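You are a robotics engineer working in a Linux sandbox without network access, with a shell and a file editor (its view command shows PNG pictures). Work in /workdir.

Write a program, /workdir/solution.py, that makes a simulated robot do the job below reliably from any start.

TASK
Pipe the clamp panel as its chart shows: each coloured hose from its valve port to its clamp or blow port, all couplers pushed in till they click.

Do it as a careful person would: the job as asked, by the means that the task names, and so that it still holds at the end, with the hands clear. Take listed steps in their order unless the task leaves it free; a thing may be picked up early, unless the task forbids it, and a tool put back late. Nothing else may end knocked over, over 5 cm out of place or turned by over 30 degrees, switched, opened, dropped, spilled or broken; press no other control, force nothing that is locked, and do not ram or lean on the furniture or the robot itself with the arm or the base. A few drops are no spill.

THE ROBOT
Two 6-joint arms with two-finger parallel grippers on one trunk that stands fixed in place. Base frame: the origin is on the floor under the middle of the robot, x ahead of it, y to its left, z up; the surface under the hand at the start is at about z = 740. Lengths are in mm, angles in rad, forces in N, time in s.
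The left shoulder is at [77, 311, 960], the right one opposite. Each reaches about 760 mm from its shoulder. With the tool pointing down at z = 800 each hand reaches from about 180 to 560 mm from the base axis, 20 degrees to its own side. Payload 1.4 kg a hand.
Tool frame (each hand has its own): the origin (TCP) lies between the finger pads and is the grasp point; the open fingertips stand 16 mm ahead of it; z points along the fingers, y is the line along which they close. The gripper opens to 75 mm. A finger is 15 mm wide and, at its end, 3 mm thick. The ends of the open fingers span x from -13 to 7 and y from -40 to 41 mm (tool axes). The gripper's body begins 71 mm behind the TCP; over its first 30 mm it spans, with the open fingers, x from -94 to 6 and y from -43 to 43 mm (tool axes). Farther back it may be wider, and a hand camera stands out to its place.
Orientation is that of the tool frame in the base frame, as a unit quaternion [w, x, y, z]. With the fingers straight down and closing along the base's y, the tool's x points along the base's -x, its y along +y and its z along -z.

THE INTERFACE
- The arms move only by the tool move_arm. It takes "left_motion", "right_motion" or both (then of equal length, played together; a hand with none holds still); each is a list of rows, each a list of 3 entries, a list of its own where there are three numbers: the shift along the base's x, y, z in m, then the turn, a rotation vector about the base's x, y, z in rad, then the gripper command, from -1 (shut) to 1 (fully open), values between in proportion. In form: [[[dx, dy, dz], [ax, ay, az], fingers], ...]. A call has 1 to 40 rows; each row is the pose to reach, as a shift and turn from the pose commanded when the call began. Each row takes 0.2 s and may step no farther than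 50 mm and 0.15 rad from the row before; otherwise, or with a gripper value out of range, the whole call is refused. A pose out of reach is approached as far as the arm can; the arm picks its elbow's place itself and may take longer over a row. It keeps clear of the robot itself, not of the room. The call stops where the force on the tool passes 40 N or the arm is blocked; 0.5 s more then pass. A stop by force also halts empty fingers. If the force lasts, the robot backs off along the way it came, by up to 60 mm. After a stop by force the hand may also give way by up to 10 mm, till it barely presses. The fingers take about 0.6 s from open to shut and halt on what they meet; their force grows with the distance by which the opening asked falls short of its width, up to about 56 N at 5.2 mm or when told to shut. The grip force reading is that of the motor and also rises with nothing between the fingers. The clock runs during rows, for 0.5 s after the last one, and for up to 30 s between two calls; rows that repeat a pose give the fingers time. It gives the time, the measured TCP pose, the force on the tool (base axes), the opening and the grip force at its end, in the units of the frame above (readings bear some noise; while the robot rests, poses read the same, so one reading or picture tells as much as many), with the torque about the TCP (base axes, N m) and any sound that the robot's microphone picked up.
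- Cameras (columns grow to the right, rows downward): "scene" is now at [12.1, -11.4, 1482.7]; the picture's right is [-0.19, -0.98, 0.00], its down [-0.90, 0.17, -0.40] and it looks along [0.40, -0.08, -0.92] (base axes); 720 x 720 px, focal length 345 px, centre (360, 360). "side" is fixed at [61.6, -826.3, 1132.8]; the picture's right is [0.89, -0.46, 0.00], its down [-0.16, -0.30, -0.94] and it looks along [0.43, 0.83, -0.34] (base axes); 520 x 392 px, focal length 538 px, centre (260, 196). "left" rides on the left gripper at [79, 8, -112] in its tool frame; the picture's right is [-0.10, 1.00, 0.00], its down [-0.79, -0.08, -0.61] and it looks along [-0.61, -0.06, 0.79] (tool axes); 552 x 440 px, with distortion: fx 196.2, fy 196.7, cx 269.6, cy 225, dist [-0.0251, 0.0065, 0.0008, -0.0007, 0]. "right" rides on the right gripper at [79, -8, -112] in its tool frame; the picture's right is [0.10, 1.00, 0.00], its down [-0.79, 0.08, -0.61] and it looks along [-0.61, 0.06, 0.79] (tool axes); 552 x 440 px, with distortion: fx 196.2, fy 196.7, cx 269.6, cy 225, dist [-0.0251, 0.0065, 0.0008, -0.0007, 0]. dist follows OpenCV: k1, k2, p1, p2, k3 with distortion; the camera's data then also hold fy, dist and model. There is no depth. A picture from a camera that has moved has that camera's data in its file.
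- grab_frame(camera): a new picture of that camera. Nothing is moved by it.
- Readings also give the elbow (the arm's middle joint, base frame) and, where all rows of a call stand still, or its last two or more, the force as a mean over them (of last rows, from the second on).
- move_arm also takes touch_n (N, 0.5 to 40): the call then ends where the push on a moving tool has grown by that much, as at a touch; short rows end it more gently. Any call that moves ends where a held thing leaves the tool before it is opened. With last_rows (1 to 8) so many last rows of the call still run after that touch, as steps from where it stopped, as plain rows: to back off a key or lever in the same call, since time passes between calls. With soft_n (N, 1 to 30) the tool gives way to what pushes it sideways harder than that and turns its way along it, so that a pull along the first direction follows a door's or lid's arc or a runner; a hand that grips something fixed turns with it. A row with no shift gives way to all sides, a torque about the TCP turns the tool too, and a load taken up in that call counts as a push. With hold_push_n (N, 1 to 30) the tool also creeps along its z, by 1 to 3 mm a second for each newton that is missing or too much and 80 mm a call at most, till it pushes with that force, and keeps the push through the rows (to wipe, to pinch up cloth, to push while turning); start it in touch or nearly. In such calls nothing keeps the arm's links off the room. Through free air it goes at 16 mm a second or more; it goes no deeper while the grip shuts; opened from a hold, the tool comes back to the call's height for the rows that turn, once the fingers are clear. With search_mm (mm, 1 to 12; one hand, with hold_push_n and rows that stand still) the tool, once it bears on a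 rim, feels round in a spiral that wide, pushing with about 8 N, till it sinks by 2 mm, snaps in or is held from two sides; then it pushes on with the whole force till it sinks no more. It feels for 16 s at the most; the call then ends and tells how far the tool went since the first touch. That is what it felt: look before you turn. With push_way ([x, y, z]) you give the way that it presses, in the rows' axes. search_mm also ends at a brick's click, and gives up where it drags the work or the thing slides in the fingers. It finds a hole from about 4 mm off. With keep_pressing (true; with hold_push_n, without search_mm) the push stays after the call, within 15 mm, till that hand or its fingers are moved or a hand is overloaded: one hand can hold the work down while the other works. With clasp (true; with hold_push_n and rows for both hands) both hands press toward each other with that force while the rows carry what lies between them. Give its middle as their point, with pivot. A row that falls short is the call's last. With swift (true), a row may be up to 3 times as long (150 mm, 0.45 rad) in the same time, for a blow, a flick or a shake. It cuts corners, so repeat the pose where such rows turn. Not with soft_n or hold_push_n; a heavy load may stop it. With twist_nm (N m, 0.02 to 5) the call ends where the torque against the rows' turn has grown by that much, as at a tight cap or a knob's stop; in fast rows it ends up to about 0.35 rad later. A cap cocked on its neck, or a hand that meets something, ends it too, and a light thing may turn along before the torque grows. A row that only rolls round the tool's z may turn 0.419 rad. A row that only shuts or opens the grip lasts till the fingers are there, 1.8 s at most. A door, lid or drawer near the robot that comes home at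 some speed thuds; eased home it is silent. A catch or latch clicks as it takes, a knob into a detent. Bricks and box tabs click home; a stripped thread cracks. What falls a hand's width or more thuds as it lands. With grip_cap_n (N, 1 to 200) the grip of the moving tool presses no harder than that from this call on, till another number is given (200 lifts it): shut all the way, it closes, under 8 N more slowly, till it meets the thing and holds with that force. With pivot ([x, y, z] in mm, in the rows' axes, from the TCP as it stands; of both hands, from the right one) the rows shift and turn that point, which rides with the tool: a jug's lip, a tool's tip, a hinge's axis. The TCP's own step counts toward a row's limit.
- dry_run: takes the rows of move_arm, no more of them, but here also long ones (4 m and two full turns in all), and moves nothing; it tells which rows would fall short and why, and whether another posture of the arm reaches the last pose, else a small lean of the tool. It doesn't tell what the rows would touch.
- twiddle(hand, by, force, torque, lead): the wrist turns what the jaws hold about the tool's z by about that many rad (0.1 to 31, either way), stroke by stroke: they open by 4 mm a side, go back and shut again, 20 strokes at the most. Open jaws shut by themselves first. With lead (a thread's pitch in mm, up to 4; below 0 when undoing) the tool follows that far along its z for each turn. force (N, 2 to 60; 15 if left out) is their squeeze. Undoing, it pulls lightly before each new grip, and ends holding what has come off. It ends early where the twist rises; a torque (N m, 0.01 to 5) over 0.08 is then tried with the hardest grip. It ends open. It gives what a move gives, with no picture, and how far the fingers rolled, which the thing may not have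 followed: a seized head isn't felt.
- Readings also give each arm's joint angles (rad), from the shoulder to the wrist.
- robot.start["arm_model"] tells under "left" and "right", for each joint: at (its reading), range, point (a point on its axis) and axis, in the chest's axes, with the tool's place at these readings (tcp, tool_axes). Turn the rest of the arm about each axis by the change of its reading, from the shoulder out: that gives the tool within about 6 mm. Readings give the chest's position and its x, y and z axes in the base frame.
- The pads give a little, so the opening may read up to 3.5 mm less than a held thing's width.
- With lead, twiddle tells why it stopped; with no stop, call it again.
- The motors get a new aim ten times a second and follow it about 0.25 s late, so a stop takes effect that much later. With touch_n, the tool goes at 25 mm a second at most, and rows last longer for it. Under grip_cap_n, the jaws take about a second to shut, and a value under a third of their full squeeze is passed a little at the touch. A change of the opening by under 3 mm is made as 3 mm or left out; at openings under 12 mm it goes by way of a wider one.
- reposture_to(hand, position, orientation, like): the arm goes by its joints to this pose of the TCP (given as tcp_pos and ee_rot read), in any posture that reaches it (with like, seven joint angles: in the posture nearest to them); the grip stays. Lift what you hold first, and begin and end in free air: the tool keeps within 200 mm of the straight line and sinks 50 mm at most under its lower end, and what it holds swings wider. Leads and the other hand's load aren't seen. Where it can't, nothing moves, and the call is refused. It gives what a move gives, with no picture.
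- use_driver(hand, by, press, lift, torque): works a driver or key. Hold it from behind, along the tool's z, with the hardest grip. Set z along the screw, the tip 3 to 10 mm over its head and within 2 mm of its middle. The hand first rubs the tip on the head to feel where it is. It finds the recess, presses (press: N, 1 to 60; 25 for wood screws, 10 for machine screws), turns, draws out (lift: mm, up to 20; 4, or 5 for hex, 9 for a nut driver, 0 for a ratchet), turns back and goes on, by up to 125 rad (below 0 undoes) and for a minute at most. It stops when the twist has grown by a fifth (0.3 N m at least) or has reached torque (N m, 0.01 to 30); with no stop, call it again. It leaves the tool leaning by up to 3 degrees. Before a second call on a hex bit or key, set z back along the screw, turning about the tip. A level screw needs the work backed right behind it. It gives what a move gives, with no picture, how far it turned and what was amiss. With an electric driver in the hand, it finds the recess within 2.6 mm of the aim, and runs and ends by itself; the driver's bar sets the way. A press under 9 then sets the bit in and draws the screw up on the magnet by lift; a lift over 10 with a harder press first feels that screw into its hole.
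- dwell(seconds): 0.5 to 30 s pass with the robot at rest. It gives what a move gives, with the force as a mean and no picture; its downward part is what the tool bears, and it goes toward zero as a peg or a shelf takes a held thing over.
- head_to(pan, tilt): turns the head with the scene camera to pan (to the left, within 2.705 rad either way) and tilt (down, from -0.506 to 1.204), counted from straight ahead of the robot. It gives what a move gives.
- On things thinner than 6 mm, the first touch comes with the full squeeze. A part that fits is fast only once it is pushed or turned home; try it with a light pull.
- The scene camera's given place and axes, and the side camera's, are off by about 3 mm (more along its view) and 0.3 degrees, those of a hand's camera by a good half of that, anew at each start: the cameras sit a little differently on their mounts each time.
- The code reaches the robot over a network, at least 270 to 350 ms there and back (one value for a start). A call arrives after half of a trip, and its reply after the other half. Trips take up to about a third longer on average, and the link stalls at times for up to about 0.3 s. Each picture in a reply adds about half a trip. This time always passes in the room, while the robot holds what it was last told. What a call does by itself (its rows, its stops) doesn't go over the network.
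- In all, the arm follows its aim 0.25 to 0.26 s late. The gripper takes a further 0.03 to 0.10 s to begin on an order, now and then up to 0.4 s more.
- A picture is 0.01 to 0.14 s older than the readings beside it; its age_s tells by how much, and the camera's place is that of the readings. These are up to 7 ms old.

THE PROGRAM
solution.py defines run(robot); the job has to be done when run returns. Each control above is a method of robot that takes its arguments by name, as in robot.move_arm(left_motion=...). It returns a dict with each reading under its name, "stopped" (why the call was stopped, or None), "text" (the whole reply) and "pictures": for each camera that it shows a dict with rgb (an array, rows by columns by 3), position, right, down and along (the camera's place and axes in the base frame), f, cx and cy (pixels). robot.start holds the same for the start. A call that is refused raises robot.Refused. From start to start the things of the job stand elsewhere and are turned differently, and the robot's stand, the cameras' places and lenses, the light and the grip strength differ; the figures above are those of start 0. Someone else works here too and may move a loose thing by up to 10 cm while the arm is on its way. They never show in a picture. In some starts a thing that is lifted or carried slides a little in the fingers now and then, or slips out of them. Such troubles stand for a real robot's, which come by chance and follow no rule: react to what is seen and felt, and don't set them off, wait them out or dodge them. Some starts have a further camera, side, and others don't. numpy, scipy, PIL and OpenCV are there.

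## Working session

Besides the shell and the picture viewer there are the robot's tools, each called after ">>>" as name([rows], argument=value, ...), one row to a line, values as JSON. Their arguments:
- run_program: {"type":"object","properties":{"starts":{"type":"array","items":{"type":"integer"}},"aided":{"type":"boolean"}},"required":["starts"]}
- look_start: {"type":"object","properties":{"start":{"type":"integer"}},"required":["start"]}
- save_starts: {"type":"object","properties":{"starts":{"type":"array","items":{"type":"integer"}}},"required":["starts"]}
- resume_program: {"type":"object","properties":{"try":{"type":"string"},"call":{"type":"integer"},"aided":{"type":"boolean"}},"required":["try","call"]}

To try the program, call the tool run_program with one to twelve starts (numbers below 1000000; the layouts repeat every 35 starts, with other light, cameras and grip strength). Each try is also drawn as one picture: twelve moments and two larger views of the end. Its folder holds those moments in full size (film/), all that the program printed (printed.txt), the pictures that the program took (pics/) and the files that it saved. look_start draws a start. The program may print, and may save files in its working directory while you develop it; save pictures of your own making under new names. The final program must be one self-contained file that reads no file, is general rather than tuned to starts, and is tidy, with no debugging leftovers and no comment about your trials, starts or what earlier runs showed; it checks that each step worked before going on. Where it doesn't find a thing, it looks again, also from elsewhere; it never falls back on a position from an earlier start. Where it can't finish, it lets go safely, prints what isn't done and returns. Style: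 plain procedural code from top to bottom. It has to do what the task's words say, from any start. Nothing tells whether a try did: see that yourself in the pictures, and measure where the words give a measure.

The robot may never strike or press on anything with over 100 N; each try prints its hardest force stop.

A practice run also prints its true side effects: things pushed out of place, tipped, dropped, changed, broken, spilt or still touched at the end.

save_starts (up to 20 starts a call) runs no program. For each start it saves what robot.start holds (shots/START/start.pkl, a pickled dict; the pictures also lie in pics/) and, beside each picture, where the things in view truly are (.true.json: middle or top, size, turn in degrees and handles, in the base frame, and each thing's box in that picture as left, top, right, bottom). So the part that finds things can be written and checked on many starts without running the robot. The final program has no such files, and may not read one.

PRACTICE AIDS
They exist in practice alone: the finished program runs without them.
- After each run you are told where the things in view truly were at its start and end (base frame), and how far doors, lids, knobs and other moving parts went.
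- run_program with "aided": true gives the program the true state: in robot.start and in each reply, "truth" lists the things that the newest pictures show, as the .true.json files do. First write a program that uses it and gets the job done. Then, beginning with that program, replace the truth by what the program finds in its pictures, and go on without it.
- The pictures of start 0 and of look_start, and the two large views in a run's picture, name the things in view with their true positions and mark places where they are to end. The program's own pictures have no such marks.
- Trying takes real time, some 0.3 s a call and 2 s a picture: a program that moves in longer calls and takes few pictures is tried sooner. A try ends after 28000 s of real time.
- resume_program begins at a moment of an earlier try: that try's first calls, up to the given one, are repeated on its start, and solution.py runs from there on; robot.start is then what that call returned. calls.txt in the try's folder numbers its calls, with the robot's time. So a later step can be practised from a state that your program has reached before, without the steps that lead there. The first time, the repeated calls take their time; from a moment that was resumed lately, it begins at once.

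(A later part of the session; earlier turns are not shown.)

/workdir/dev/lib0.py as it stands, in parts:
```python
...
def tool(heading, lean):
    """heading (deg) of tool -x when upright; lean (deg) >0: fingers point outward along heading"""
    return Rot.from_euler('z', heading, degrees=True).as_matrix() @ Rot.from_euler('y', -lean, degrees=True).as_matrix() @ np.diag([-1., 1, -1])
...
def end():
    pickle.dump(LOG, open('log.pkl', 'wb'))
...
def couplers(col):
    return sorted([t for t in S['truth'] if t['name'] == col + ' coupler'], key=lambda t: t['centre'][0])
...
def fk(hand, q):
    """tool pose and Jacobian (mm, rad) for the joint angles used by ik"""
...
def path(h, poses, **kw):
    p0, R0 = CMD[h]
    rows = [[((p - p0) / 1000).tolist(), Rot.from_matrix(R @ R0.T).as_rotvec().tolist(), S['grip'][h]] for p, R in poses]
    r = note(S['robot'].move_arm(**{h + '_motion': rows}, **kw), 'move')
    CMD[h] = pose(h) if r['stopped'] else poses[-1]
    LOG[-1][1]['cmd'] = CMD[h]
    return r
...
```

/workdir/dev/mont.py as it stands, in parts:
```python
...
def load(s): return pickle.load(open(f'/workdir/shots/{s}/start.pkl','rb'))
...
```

View /workdir/view/a.png

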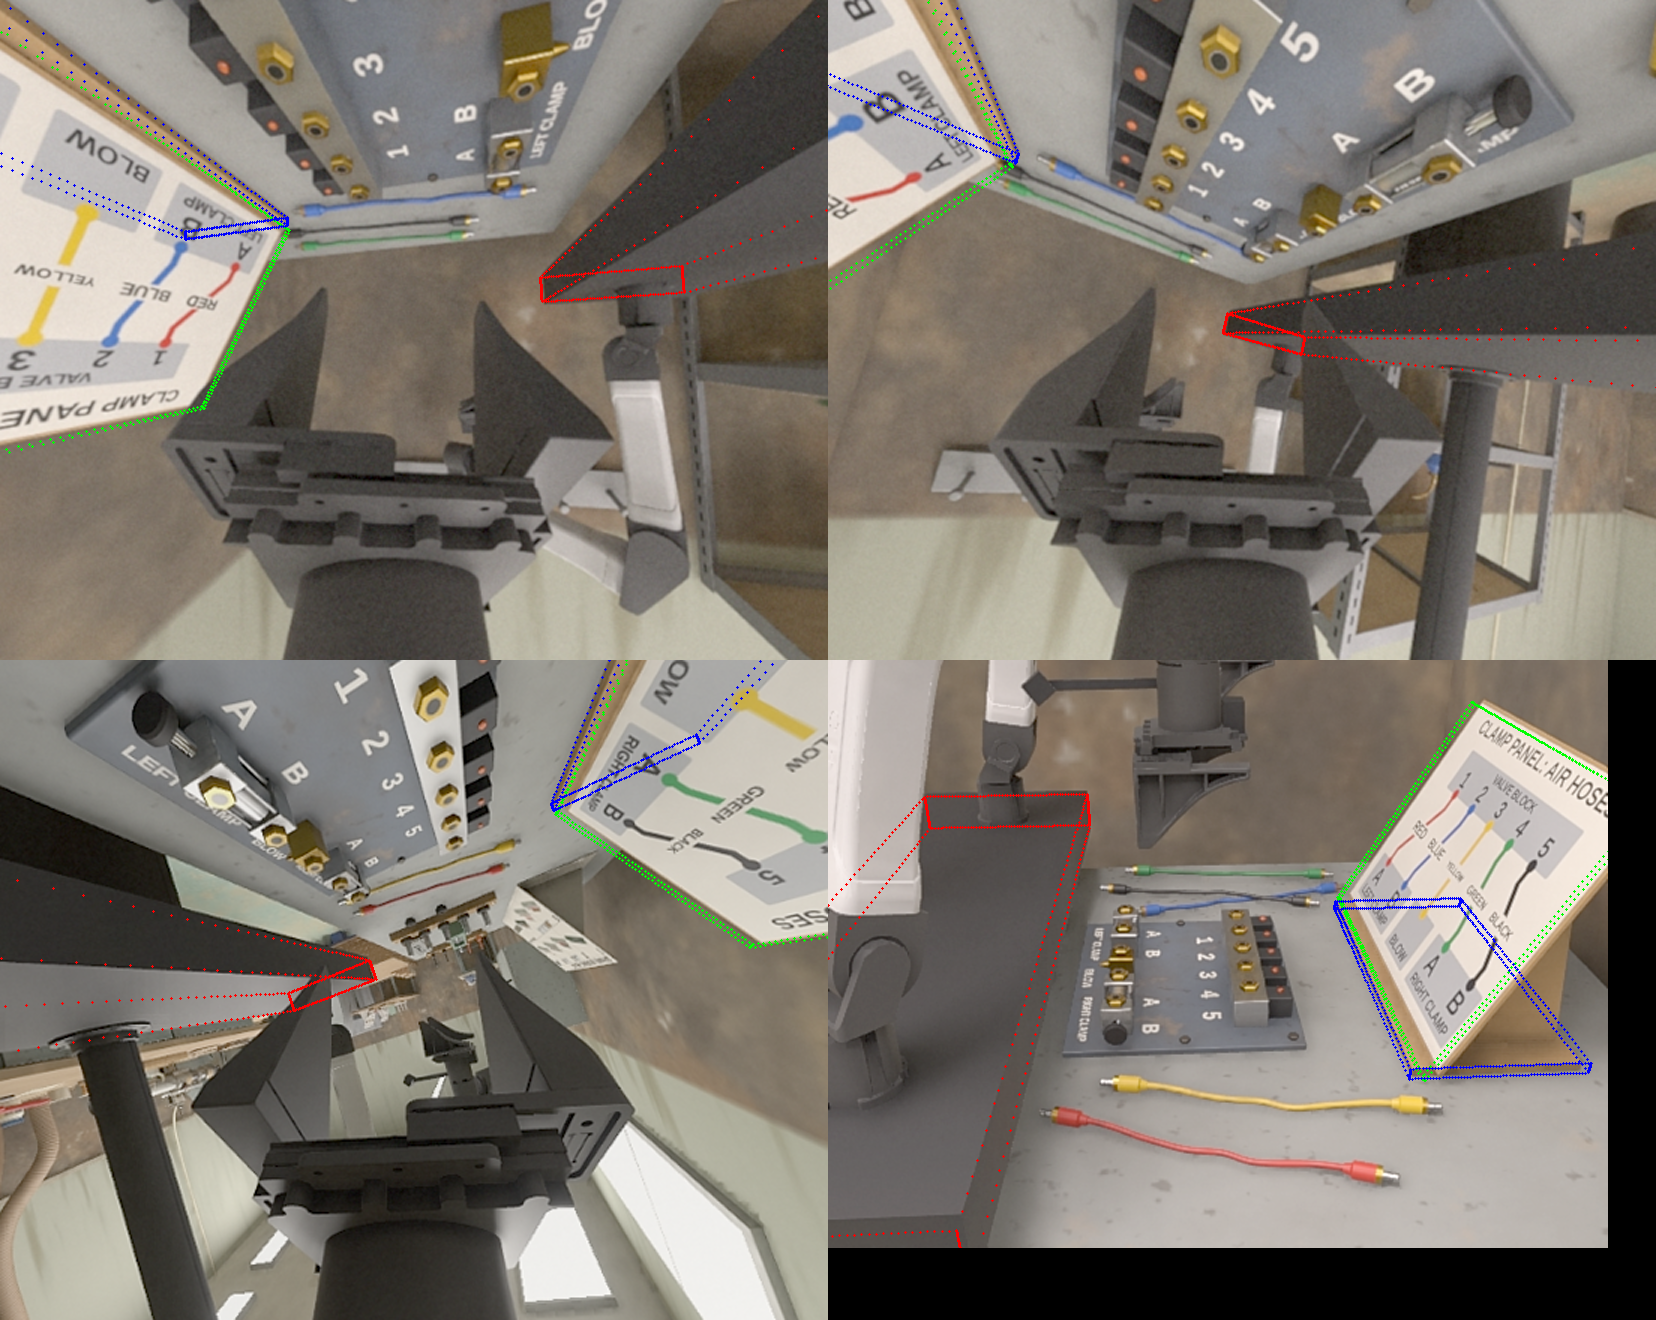

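```bash
cd /workdir && df -h . | tail -1 && ls runs/011_start12/pics | head -8 && ls runs/011_start12/pics | wc -l && cat runs/011_start12/pics/$(ls runs/011_start12/pics | grep json | tail -8 | head -1) && head -5 runs/011_start12/calls.txt && python3 - <<'EOF'
import pickle
L=pickle.load(open('/workdir/runs/010_start12/log.pkl','rb'))
print(L[5][1]['text']); print(L[5][1].keys()); print(L[5][1]['truth'][:3])
import glob
for f in sorted(glob.glob('/workdir/runs/00[4-9]*/log.pkl')):
    for t,r in pickle.load(open(f,'rb')):
        if r['stopped']: print(f[-20:],r['stopped'])
EOF
cd dev; python3 mv.py 5 0,5,4,6,7,8 3 1
```

```text
/dev/vda        252G  1.9G   80G   3% /
000_left.json
000_left.png
000_right.json
000_right.png
000_scene.json
000_scene.png
000_side.json
000_side.png
132
{"position": [17.5, -0.8, 1486.5], "right": [-0.0118, -0.9999, 0.0], "down": [-0.8885, 0.0104, -0.4588], "along": [0.4588, -0.0054, -0.8885], "f": 355.8, "cx": 360.0, "cy": 360.0, "age_s": 0.101}1 2.7 s move_arm
2 5.8 s move_arm
3 6.2 s grab_frame
4 10.1 s move_arm
5 10.5 s grab_frame
clock: 53.1
left_tcp_pos: [401.3, 201.4, 957.6]
left_ee_rot: [-0.003, 0.169, 0.986, 0.001]
left_force: [-0.6, 0.4, -1.0]
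left_wrist_torque: [-0.01, 0.0, 0.01]
left_finger_gap: 75.0
left_gripper_force: 0.0
left_joint angles: [0.288, 0.511, 0.0, 1.271, 1.367, 1.573, -0.051]
left_elbow: [203.1, 257.8, 1190.0]
right_tcp_pos: [415.2, -64.8, 824.4]
right_ee_rot: [0.351, -0.483, 0.74, 0.309]
right_force: [1.5, 0.4, -3.3]
right_wrist_torque: [0.05, 0.01, 0.06]
right_finger_gap: 14.6
right_gripper_force: 60.3
right_joint angles: [0.361, 0.456, 0.0, 2.192, -0.22, 0.841, -0.511]
right_elbow: [186.9, -251.8, 1197.0]
right joints allow a turn about the tool's z of: [2.618, -1.571]
chest position: [-0.1, 0.2, 959.9]
chest axes: [[1.0, 0.0, 0.0], [0.0, 1.0, 0.0], [0.0, 0.0, 1.0]]
head pan, tilt: [-0.012, 1.094]
dict_keys(['stopped', 'text', 'clock', 'left_tcp_pos', 'left_ee_rot', 'left_force', 'left_wrist_torque', 'left_finger_gap', 'left_gripper_force', 'left_joint angles', 'left_elbow', 'right_tcp_pos', 'right_ee_rot', 'right_force', 'right_wrist_torque', 'right_finger_gap', 'right_gripper_force', 'right_joint angles', 'right_elbow', "right joints allow a turn about the tool's z of", 'chest position', 'chest axes', 'head pan, tilt', 'truth', 'cmd'])
[{'name': 'red air hose', 'centre': [371.0, -314.0, 745.0], 'corners': [[262.0, -275.0, 748.0], [482.0, -347.0, 748.0], [482.0, -347.0, 748.0], [262.0, -275.0, 748.0]], 'top_z': 748.0}, {'name': 'red coupler', 'centre': [505.0, -354.0, 748.0], 'size': [15.0, 15.0, 40.0], 'yaw': -108.0, 'tilt': 90, 'foot_top_z': [740.0, 755.0]}, {'name': 'red coupler', 'centre': [239.0, -267.0, 748.0], 'size': [15.0, 15.0, 40.0], 'yaw': -108.0, 'tilt': 90, 'foot_top_z': [740.0, 755.0]}]
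/007_start12/log.pkl stopped in row 4 (right hand): it sank and bears again, or is held from two sides; the commanded pose is now the measured one
/008_start12/log.pkl stopped in row 4 (right hand): it sank and bears again, or is held from two sides; the commanded pose is now the measured one
/008_start12/log.pkl stopped in row 7 (right hand): the force on the tool passed its limit at 44 N (the readings are from after the stop); the commanded pose is now the measured one
/008_start12/log.pkl stopped in row 4 (right hand): the force on the tool passed its limit at 47 N (the readings are from after the stop); the commanded pose is now the measured one
```

View /workdir/view/a.png

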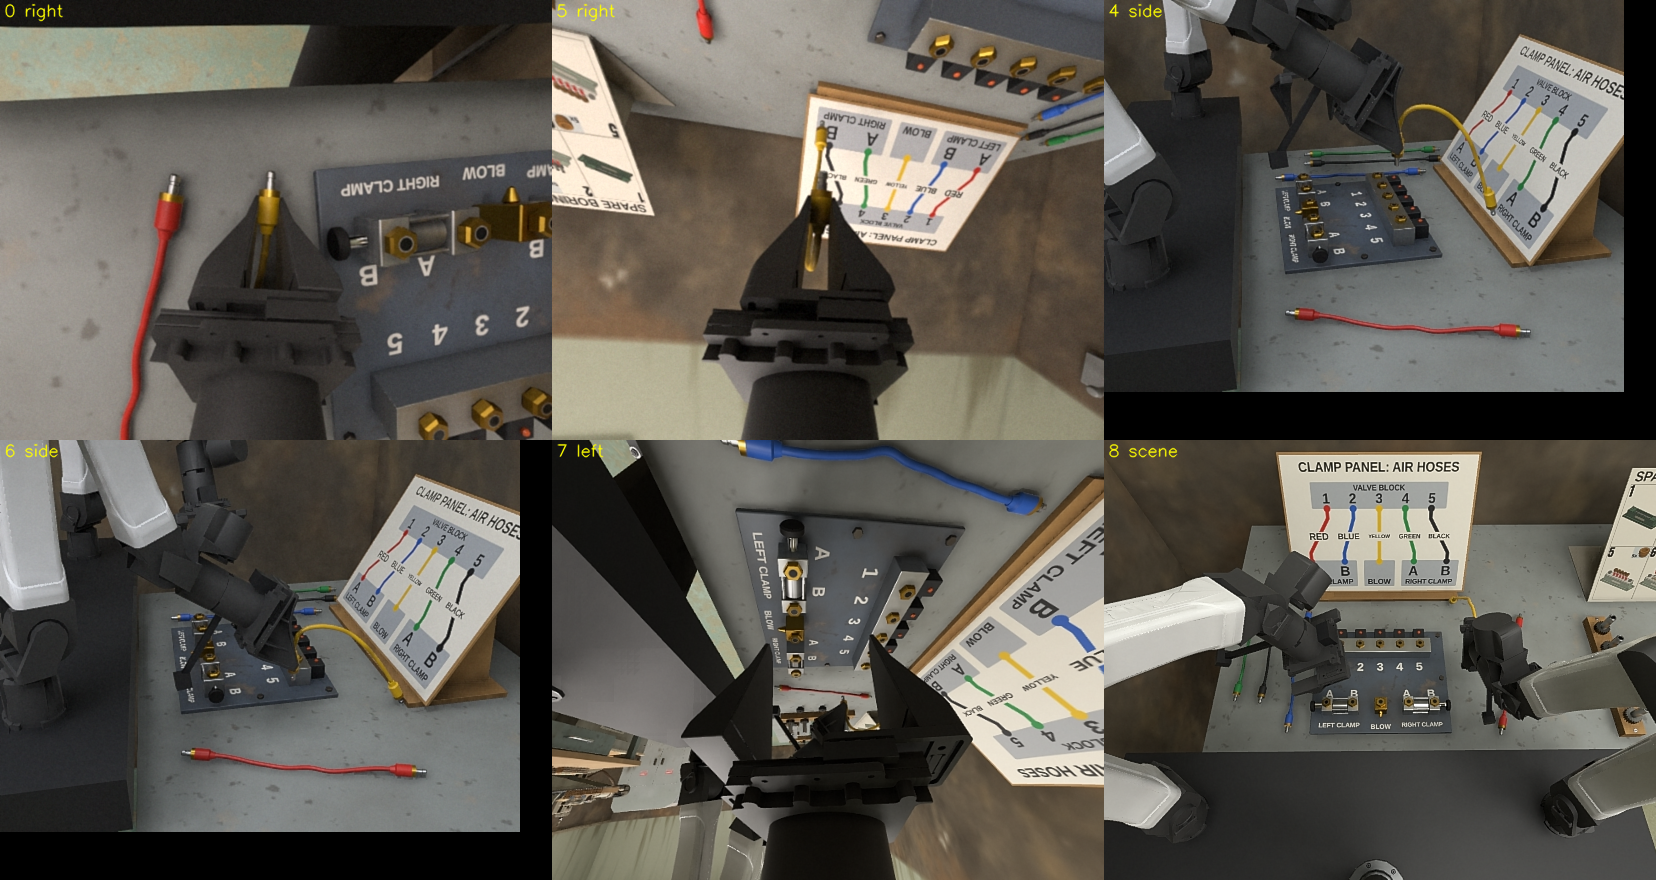

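```bash
cd /workdir/src && cat > a_head.py <<'EOF'
"""Pipe the clamp panel: five hoses, each from its valve port to its clamp or blow port.

The hoses are fitted from the middle outward, so that every port can be reached from its free side.
The panel's lettering and ports serve as landmarks by which the arms and cameras are calibrated.
Lengths are in mm. A pose is a pair (position, rotation matrix) in the base frame. A coupler's pose
has its origin at the tip of the nipple and its z toward the hose.
"""
import cv2
import numpy as np
from scipy.optimize import least_squares
from scipy.spatial.distance import cdist
from scipy.spatial.transform import Rotation

HANDS = ("left", "right")
SIDE = {"left": 1.0, "right": -1.0}
OTHER = {"left": "right", "right": "left"}
AHEAD, LEFT, UP = np.eye(3)
DEGREE = np.pi / 180
TABLE_Z = 740.0
RANDOM = np.random.default_rng(0)

# The panel in its own frame: origin on the table under its middle, x to the valve block, y to the left.
PLATE_Z = 8.0
VALVE_PORTS = np.array([(70.0, y, 46.5) for y in (90, 45, 0, -45, -90)])
CLAMP_PORTS = np.array([(-70.0, y, 48.5) for y in (112, 58, 0, -58, -112)])
LAMPS = np.array([(102.5, y, 37.7) for y in VALVE_PORTS[:, 1]])
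PLATE = ((-125, -150, 0), (125, 150, PLATE_Z))
BLOW_BLOCK = ((-83, -12, 8), (-57, 12, 40))
BLOCKS = ([((53, -115, 8), (87, 115, 38))]
          + [((87, y - 12, 8), (112, y + 12, 37)) for y in VALVE_PORTS[:, 1]]
          + [((-85, y - 10, 8), (-55, y + 10, 40)) for y in (112, 58, -58, -112)]
          + [((-82, y - 17, 8), (-58, y + 17, 36)) for y in (85, -85)]
          + [((-81, y - 4, 12), (-59, y + 4, 35)) for y in (145, -145)])
# White lettering on the plate: text, left and right y, top and bottom x, stroke width.
LETTERING = [("1", 96.7, 83.3, 39.4, 19.6, 3.8), ("2", 52.1, 38.4, 39.4, 19.6, 3.6),
             ("3", 7.3, -6.5, 39.4, 19.6, 3.6), ("4", -37.0, -52.3, 39.4, 19.6, 3.6),
             ("5", -82.8, -96.7, 39.4, 19.6, 3.6),
             ("A", 119.9, 104.2, -27.6, -44.6, 3.3), ("B", 65.4, 50.5, -27.6, -44.6, 3.3),
             ("A", -50.0, -65.6, -27.6, -44.6, 3.3), ("B", -104.5, -119.4, -27.6, -44.6, 3.3),
             ("LEFT", 131.1, 97.5, -102.8, -112.4, 2.0), ("CLAMP", 92.8, 44.6, -102.8, -112.4, 2.0),
             ("BLOW", 21.0, -21.3, -106.4, -116.3, 2.0),
             ("RIGHT", -44.2, -82.6, -103.2, -112.3, 2.0), ("CLAMP", -86.8, -131.0, -103.2, -112.3, 2.0)]
# The chart leans back behind the panel; its own y runs to the left and its z up the sheet.
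CHART = (np.array([226.0, 0.0, 12.0]), Rotation.from_euler("y", 30, degrees=True).as_matrix())


# ---------------------------------------------------------------- geometry

def unit(v):
    v = np.asarray(v, float)
    return v / np.maximum(np.linalg.norm(v, axis=-1, keepdims=True), 1e-9)


def length(v):
    return np.linalg.norm(v, axis=-1)


def dot(a, b):
    return (a * b).sum(-1)


def times(amounts, vector):
    return np.asarray(amounts, float)[..., None] * vector


def bearing(v):
    return np.arctan2(v[..., 1], v[..., 0])


def level(angle):
    """The level unit vector with this bearing."""
    return times(np.cos(angle), AHEAD) + times(np.sin(angle), LEFT)


def turn(vector):
    return Rotation.from_rotvec(vector).as_matrix()


def turn_between(start, end):
    return Rotation.from_matrix(end @ start.swapaxes(-1, -2)).as_rotvec()


def to_base(pose, points):
    return np.einsum("...ij,...j->...i", pose[1], np.asarray(points, float)) + pose[0]


def to_local(pose, points):
    return (np.asarray(points, float) - pose[0]) @ pose[1]


def compose(a, b):
    return to_base(a, b[0]), a[1] @ b[1]


def inverse(pose):
    back = pose[1].swapaxes(-1, -2)
    return to_base((0.0, back), -pose[0]), back


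def shifted(pose, shift):
    return pose[0] + shift, pose[1]


def nudged(pose, step):
    """The pose shifted by step[:3] and turned about its own origin by step[3:]."""
    return pose[0] + step[..., :3], turn(step[..., 3:]) @ pose[1]


def step_between(start, end):
    return np.concatenate([end[0] - start[0], turn_between(start[1], end[1])], -1)


def combinations(*ranges):
    return [column.ravel() for column in np.meshgrid(*ranges, indexing="ij")]


def box_corners(box):
    return np.stack(combinations(*np.array(box, float).T), -1)


def ring(centre, radius, corners):
    return centre + radius * level(np.arange(corners) * 2 * np.pi / corners)


EOF
cat > b_arm.py <<'EOF'
# ---------------------------------------------------------------- the arms and their calibration

UPPER_ARM, FOREARM, ELBOW_CRANK, WRIST_LINK = 264.0, 252.3, 0.240, 73.9
WRIST_IN_TOOL = np.array([-44.0, 0.0, -166.5])
WEIGHT_IN_TOOL = np.array([-35.0, 0.0, -115.0])
JOINT_RANGE = np.array([(-2.0, -1.536, 0.0, -1.536, -1.536, -2.059), (2.0, 2.059, 3.054, 1.536, 1.536, 2.059)])
JOINT_STIFFNESS = np.array([240.0, 220.0, 240.0, 10.5, 10.5, 10.5])
# The trim says how the true robot differs from its readings. It holds the shift and turn of the base,
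# then five rows of six for each arm: joint offsets, sag per mm of lever, backlash under the hand's
# weight, play left by the last long move, and the shift and turn of the camera on its mount.
OFFSET, SAG, BACKLASH, PLAY, MOUNT = range(5)
ARM_TRIM = np.array([[0.0, -0.018, 0.012, 0.0, 0.0, 0.0],
                     [0.0, 4.5e-5, 1e-5, 4e-5, 4e-5, 4e-5],
                     [0.0, 0.0, 0.0, 0.002, 0.004, 0.003],
                     [0.0] * 6,
                     [0.0] * 6])
ARM_DOUBT = np.array([[0.02, 0.02, 0.02, 0.04, 0.03, 0.05],
                      [1e-7, 2e-5, 2e-5, 6e-5, 6e-5, 6e-5],
                      [1e-5, 1e-5, 1e-5, 0.002, 0.002, 0.002],
                      [0.0015, 0.0005, 0.0005, 0.002, 0.002, 0.002],
                      [1.5, 1.5, 2.0, 0.003, 0.003, 0.003]])
FIRST_TRIM = np.r_[np.zeros(4), ARM_TRIM.ravel(), ARM_TRIM.ravel()]
FIRST_DOUBT = np.r_[5.0, 5.0, 1.5, 0.006, ARM_DOUBT.ravel(), ARM_DOUBT.ravel()]
TRIM_ROWS = {hand: 4 + 30 * k + np.arange(30).reshape(5, 6) for k, hand in enumerate(HANDS)}


def shoulder(hand):
    return np.array([60.0, 300.0 * SIDE[hand], 960.0])


def tool_axes(heading, lean):
    """The tool's axes with the fingers leaning out from straight down toward a heading."""
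    return turn(times(heading, UP)) @ turn(times(np.pi - lean, LEFT))


def linkage(hand, joints):
    """The tool's pose, a point on each joint's axis, and those axes."""
    swing, lift, elbow, pitch, yaw, roll = np.moveaxis(joints, -1, 0)
    out, across = level(swing), level(swing + np.pi / 2)
    slope = lift + elbow + pitch
    upper, lower, link, hinge = (times(np.sin(angle), out) + times(np.cos(angle), UP)
                                 for angle in (lift, lift + elbow - ELBOW_CRANK, slope, slope - np.pi / 2))
    z = times(np.cos(yaw), link) + times(np.sin(yaw), across)
    x = -times(np.cos(roll), hinge) - times(np.sin(roll), np.cross(z, hinge))
    axes = np.stack([x, np.cross(z, x), z], -1)
    spans = [0 * out, 20 * out, UPPER_ARM * upper, FOREARM * lower, WRIST_LINK * link, 0 * out]
    points = shoulder(hand) + np.cumsum(np.stack(spans, -2), -2)
    return (points[..., 5, :] - axes @ WRIST_IN_TOOL, axes), points, np.stack([0 * out + UP, across, across, across, hinge, z], -2)


def solve_joints(hand, pose):
    """The joint angles for a pose of the tool; beyond reach the elbow is straight."""
    wrist = to_base(pose, WRIST_IN_TOOL) - shoulder(hand)
    x, z = pose[1][..., 0], pose[1][..., 2]
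    swing = bearing(wrist)
    out = level(swing)
    slope = np.arctan2(dot(z, out), z[..., 2]) % (2 * np.pi)
    far, high = dot(wrist, out) - 20 - WRIST_LINK * np.sin(slope), wrist[..., 2] - WRIST_LINK * np.cos(slope)
    bend = np.arccos(np.clip((far ** 2 + high ** 2 - UPPER_ARM ** 2 - FOREARM ** 2) / (2 * UPPER_ARM * FOREARM), -1, 1))
    lift = np.arctan2(far, high) - np.arctan2(FOREARM * np.sin(bend), UPPER_ARM + FOREARM * np.cos(bend))
    unrolled = times(np.cos(slope), out) - times(np.sin(slope), UP)
    return np.stack([swing, lift, bend + ELBOW_CRANK, slope - lift - bend - ELBOW_CRANK,
                     np.arcsin(np.clip(dot(z, level(swing + np.pi / 2)), -1, 1)),
                     np.arctan2(dot(np.cross(unrolled, x), z), dot(unrolled, x))], -1)


def leeway(joints):
    """How far the joints are from their stops and from awkward postures, in rad."""
    stops = np.minimum(joints - JOINT_RANGE[0], JOINT_RANGE[1] - joints).min(-1)
    return np.minimum.reduce([stops, joints[..., 2] - 0.55, 2.8 - joints[..., 2], 1.35 - abs(joints[..., 4])])


def levers(hand, joints, point):
    """The lever about each joint of a downward force at a point of the tool."""
    pose, points, axes = linkage(hand, joints)
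    return -np.cross(axes, to_base(pose, point)[..., None, :] - points)[..., 2]


def joint_errors(trim, hand, joints):
    rows, lever = trim[TRIM_ROWS[hand]], levers(hand, joints, WEIGHT_IN_TOOL)
    return rows[OFFSET] + rows[PLAY] + rows[SAG] * lever + rows[BACKLASH] * np.tanh(lever / 10)


def true_base(trim):
    return trim[:3], turn(trim[3] * UP)


def tool_at(trim, hand, joints):
    """Where the tool truly is when the joints read these angles."""
    return compose(true_base(trim), linkage(hand, joints + joint_errors(trim, hand, joints))[0])


def joints_to(job, hand, pose):
    """What the joints have to read for the tool to be truly at this pose."""
    true = solve_joints(hand, compose(inverse(true_base(job["trim"])), pose))
    return true - joint_errors(job["trim"], hand, true - joint_errors(job["trim"], hand, true))


def read_pose(reply, hand):
    return np.array(reply[hand + "_tcp_pos"], float), Rotation.from_quat(np.roll(reply[hand + "_ee_rot"], -1)).as_matrix()


def joints_now(job, hand):
    return solve_joints(hand, read_pose(job["reply"], hand))


def tool_now(job, hand):
    return tool_at(job["trim"], hand, joints_now(job, hand))


# ---------------------------------------------------------------- keeping clear of things

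ROBOT_BOXES = [((-90, -450, 798), (167, 450, 857)), ((-70, -50, 850), (40, 50, 1600))]
PANEL_BOXES = ([((-2000, -2000, -500), (2000, 2000, 0)), PLATE, BLOW_BLOCK] + BLOCKS
               + [(port - (10, 10, 9), port + (10, 10, 0)) for port in np.r_[VALVE_PORTS, CLAMP_PORTS]])
# The chart's foot, and the neighbouring work with its own chart.
BENCH_BOXES = [((218, -205, 0), (400, 205, 14)), ((-90, -470, 0), (50, -425, 22)),
               ((-200, -900, 0), (200, -490, 130)), ((200, -900, 0), (500, -500, 330))]
CHART_BOXES = [((-2, -218, 0), (15, 218, 313))]
# A finger's outline as x, z and thickness in the tool's frame.
FINGER = np.array([(7, 16, 3), (-10, 16, 3), (7, 0, 5.5), (-22, 0, 5.5), (7, -20, 10), (-40, -20, 10),
                   (7, -42, 18), (-57, -42, 18), (7, -70, 26), (-94, -62, 26)], float)


def gripper_balls(hand, gap):
    """Balls (x, y, z, radius) that fill the gripper, in the tool's frame."""
    balls = []
    for z in (14.5, 8, 0, -9, -19, -31, -45, -60):
        radius = np.interp(-z, -FINGER[::2, 1], FINGER[::2, 2]) / 2
        back = np.interp(-z, -FINGER[1::2, 1], FINGER[1::2, 0])
        balls += [(x, side * (gap / 2 + radius), z, radius)
                  for side in (-1, 1) for x in np.linspace(7 - radius, back + 1.3 * radius, 3)]
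    balls += [(-89, side * (gap / 2 + 8), -65, 5) for side in (-1, 1)]
    balls += [(x, y, -80, 11) for x in (-85, -58, -30, -3) for y in (-34, 0, 34)]
    balls += [(-82, 0, -105, 18)] + [(-44, 0, z, 31) for z in (-110, -140, -170, -195)]
    balls += [(x, 0, -127, 8) for x in (5, 25, 45, 65)] + [(92, 9 * SIDE[hand], -124, 19)]
    return np.array(balls, float)


def arm_balls(job, hand, joints, gap):
    """Centres and radii of balls that fill an arm and the coupler it holds, for a list of postures."""
    base = true_base(job["trim"])
    pose, points, axes = linkage(hand, joints + joint_errors(job["trim"], hand, joints))
    balls = gripper_balls(hand, gap)
    if job["hold"][hand] is not None:
        balls = np.r_[balls, [np.r_[to_base(job["hold"][hand], 4 * UP), 3.0]]]
    limbs = [(points[:, 4] + reach * axes[:, 4], 33) for reach in (35, 68)]
    limbs += [(points[:, 3] + reach * axes[:, 3], 36) for reach in (-15, 15)] + [(points[:, 3] + 45 * axes[:, 4], 30)]
    limbs += [(points[:, k] + part * (points[:, k + 1] - points[:, k]), 45) for k in (1, 2) for part in (0, 0.2, 0.4, 0.6, 0.8)]
    centres = np.concatenate([balls[:, :3] @ pose[1].swapaxes(1, 2) + pose[0][:, None], np.stack([c for c, _ in limbs], 1)], 1)
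    return centres @ base[1].T + base[0], np.r_[balls[:, 3], [radius for _, radius in limbs]]


def box_distance(points, boxes):
    """Distance of points from the nearest box, below zero inside one."""
    coordinates = np.ascontiguousarray(np.moveaxis(points, -1, 0), np.float32)
    nearest = np.full(points.shape[:-1], np.inf, np.float32)
    for low, high in np.array(boxes, np.float32):
        beyond = [np.maximum(a - c, c - b) for a, b, c in zip(low, high, coordinates)]
        outside = np.sqrt(sum(np.maximum(b, 0) ** 2 for b in beyond))
        nearest = np.minimum(nearest, outside + np.minimum(np.maximum.reduce(beyond), 0))
    return nearest


def bench_distance(job, points):
    local = to_local(job["panel"], points)
    return np.minimum(box_distance(local, PANEL_BOXES + BENCH_BOXES), box_distance(to_local(CHART, local), CHART_BOXES))


def hose_line(first, second):
    """Points along a hose that bends freely between two couplers."""
    ends = [to_base(end, 44 * UP) for end in (first, second)]
    t = np.linspace(0, 1, 24)[:, None]
    lines = [(1 - t) ** 2 * (1 + 2 * t) * ends[0] + t ** 2 * (3 - 2 * t) * ends[1]
             + pull * t * (1 - t) * ((1 - t) * first[1][:, 2] + t * second[1][:, 2]) for pull in range(150, 600, 10)]
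    return min(lines, key=lambda line: abs(length(np.diff(line, axis=0)).sum() - 232))


def hose_balls(job, spared=None):
    """Balls along the couplers that are known to be somewhere, and along the hoses that stand up."""
    balls = [np.zeros((1, 4))]
    for colour, ends in job["ends"].items():
        if colour != spared:
            balls += [np.c_[to_base(end, times((8, 21, 34), UP)), (5, 8, 9)] for end in ends]
            if len(ends) == 2 and job["plugged"][colour]:
                balls.append(np.c_[hose_line(*ends), np.full(24, 3.0)])
    return np.concatenate(balls)


def clearance(job, hand, joints, gap, spared=None, other_arm=True):
    """The least distance from anything for each of a list of postures; one hose may be left out."""
    centres, radii = arm_balls(job, hand, np.atleast_2d(joints), gap)
    things = hose_balls(job, spared)
    if other_arm:
        other = OTHER[hand]
        places, sizes = arm_balls(job, other, joints_now(job, other)[None], job["reply"][other + "_finger_gap"])
        things = np.r_[things, np.c_[places[0], sizes + 8]]
    room = np.minimum(bench_distance(job, centres), box_distance(to_local(true_base(job["trim"]), centres), ROBOT_BOXES))
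    room = np.minimum(room, [(cdist(posture, things[:, :3]) - things[:, 3]).min(1) for posture in centres])
    return (room - radii).min(1)


EOF
cat > d_move.py <<'EOF'
# ---------------------------------------------------------------- moving

def row_counts(hand, track):
    """How many full-speed rows each stretch of a joint track takes."""
    places, axes = linkage(hand, track)[0]
    steps = step_between((places[:-1], axes[:-1]), (places[1:], axes[1:]))
    return np.maximum.reduce([length(steps[:, :3]) / 42, length(steps[:, 3:]) / 0.13, abs(np.diff(track, axis=0)).max(1) / 0.16]) + 1e-6


def subdivide(corners, pieces):
    return np.concatenate([corners[:1]] + [np.linspace(a, b, pieces + 1)[1:] for a, b in zip(corners, corners[1:])])


def send(job, tracks):
    """Play one row for each posture of equally long joint tracks."""
    count = len(next(iter(tracks.values())))
    for first in range(0, count, 40):
        motions = {}
        for hand, track in tracks.items():
            places, axes = linkage(hand, np.array(track[first:first + 40]))[0]
            motions[hand + "_motion"] = [[(step[:3] / 1000).tolist(), step[3:].tolist(), job["gap"][hand] / 37.5 - 1]
                                         for step in unwrapped(step_between(job["aim"][hand], (places, axes)))]
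            job["aim"][hand] = (places[-1], axes[-1])
        job["reply"] = job["robot"].move_arm(**motions)
        if job["reply"]["stopped"]:
            job["aim"].update({hand: read_pose(job["reply"], hand) for hand in tracks})
            raise RuntimeError(job["reply"]["stopped"])


def unwrapped(steps):
    """Steps whose rotation vectors run on smoothly past half a turn."""
    for before, step in zip(steps, steps[1:]):
        if length(step[3:] - before[3:]) > np.pi:
            step[3:] -= 2 * np.pi * unit(step[3:])
    return steps


def drive(job, routes, pace=1.0):
    """Move one or both arms smoothly through lists of postures."""
    tracks = {hand: subdivide(np.array([solve_joints(hand, job["aim"][hand]), *route]), max(2, 40 // len(route)))
              for hand, route in routes.items()}
    marks = {hand: np.r_[0, np.cumsum(row_counts(hand, track))] for hand, track in tracks.items()}
    count = int(max(mark[-1] for mark in marks.values()) / pace) + 3
    speeds = np.minimum(3, np.minimum(np.arange(1, count + 1), np.arange(count, 0, -1)))
    parts = np.cumsum(speeds) / speeds.sum()
    send(job, {hand: np.stack([np.interp(parts * marks[hand][-1], marks[hand], angles) for angles in track.T], -1)
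               for hand, track in tracks.items()})


def straight(job, hand, start, end):
    """Postures along the straight way between two poses of the tool."""
    return joints_to(job, hand, nudged(start, times(np.linspace(0.125, 1, 8), step_between(start, end))))


def glide(job, hand, pose, pace=0.3):
    """Move the tool straight to a pose, keeping the lead that its aim has over it."""
    lead = np.clip(solve_joints(hand, job["aim"][hand]) - joints_now(job, hand), -0.03, 0.03)
    drive(job, {hand: straight(job, hand, tool_now(job, hand), pose) + lead}, pace)


def settle(job, hand, pose, tolerance):
    """Glide to a pose and take up what the joints' friction leaves."""
    for _ in range(4):
        glide(job, hand, pose)
        if length(tool_now(job, hand)[0] - pose[0]) < tolerance:
            break


def set_gap(job, hand, gap):
    job["gap"][hand] = gap
    send(job, {hand: [solve_joints(hand, job["aim"][hand])] * 3})


def find_route(job, hand, goal, spared):
    """Postures by which an arm gets to a goal with room all the way."""
    start, gap = joints_now(job, hand), max(job["gap"][hand], 15)
    nodes = [start, goal]
    for joints in (start, goal, (start + goal) / 2):
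        place, axes = tool_at(job["trim"], hand, joints)
        shifts = np.r_[times((50, 110, 180), UP), RANDOM.uniform((-60, -40, 0), (90, 140, 200), (6, 3)) * (1, SIDE[hand], 1)]
        nodes += [node for node in joints_to(job, hand, (place + shifts, axes)) if leeway(node) > 0.03]
    room = clearance(job, hand, np.array(nodes), gap, spared)
    stops = [k for k in range(2, len(nodes)) if room[k] > 20]
    cost = cdist(*[np.array(nodes) * (2, 2, 1.5, 1, 1, 0.7)] * 2) + 0.1
    routes = [(0, 1)] + [(0, a, 1) for a in stops] + [(0, a, b, 1) for a in stops for b in stops if a != b]
    spare = {}

    def slack(a, b):
        if (a, b) not in spare:
            track = np.linspace(nodes[a], nodes[b], 6 + int(12 * cost[a, b]))
            places = linkage(hand, track)[0][0]
            needed = np.minimum.reduce([min(room[k], 22) - 2 + 0.1 * length(places - places[end]) for k, end in ((a, 0), (b, -1))])
            spare[a, b] = (clearance(job, hand, track, gap, spared) - np.minimum(needed, 20)).min()
        return spare[a, b]

    routes.sort(key=lambda route: cost[route[:-1], route[1:]].sum())
    for allowance in (0, -12):
        for route in routes:
            if all(slack(a, b) >= allowance for a, b in zip(route, route[1:])):
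                return [nodes[k] for k in route[1:]]
    raise RuntimeError(f"the {hand} arm has no clear way")


def loosen(job, hand):
    """After a long move the play in the joints is unknown again."""
    play = TRIM_ROWS[hand][PLAY]
    job["trim"][play] = job["doubt"][play] = job["doubt"][:, play] = 0.0
    job["doubt"][play, play] = ARM_DOUBT[PLAY] ** 2


def travel(job, hand, pose, pace=1.0, spared=None):
    """Take the tool to a pose by a way that is clear of everything."""
    goal = joints_to(job, hand, pose)
    if abs(goal - joints_now(job, hand)).max() > 0.03:
        drive(job, {hand: find_route(job, hand, goal, spared)}, pace)
        loosen(job, hand)


def park(job, hand):
    travel(job, hand, (np.array([270.0, 430.0 * SIDE[hand], 1010.0]), tool_axes(0.0, 0.2)))


EOF
python3 - <<'EOF'
import glob
for f in sorted(glob.glob('/workdir/src/[a-d]_*.py')): exec(compile(open(f).read(),f,'exec'))
import sys; sys.path.insert(0,'/workdir/dev'); import lib0
q=np.array([.3,.2,1.5,.4,.5,-.7])
p,R,J=lib0.fk('left',q); P=linkage('left',q)
print(p-P[0][0],abs(R-P[0][1]).max(),abs(J[3:].T-P[2]).max(),solve_joints('left',P[0])-q)
print(abs(tool_axes(.3,.5)-lib0.tool(np.degrees(.3),np.degrees(.5))).max())
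print(levers('left',q,np.zeros(3)),-J[2])
job={'trim':FIRST_TRIM+FIRST_DOUBT*RANDOM.normal(size=64)}
print(joints_to(job,'left',tool_at(job['trim'],'left',q))-q)
print(hose_line((np.array([0,0,775.]),np.eye(3)),(np.array([140,0,775.]),np.eye(3)))[:,2].max())
EOF
```

```text
[0. 0. 0.] 1.1102230246251565e-16 0.0 [-5.55111512e-17 -3.88578059e-16  6.66133815e-16 -3.33066907e-16
  1.11022302e-16 -1.11022302e-16]
1.1102230246251565e-16
[ -0.         487.86390585 435.41520252 184.66221443 -27.74067098
  16.32291363] [ -0.         487.86390585 435.41520252 184.66221443 -27.74067098
  16.32291363]
[-1.66533454e-16 -7.51719193e-07 -2.59852072e-07  1.48850768e-07
  2.83613723e-07  1.54078158e-07]
896.3534971644613
```

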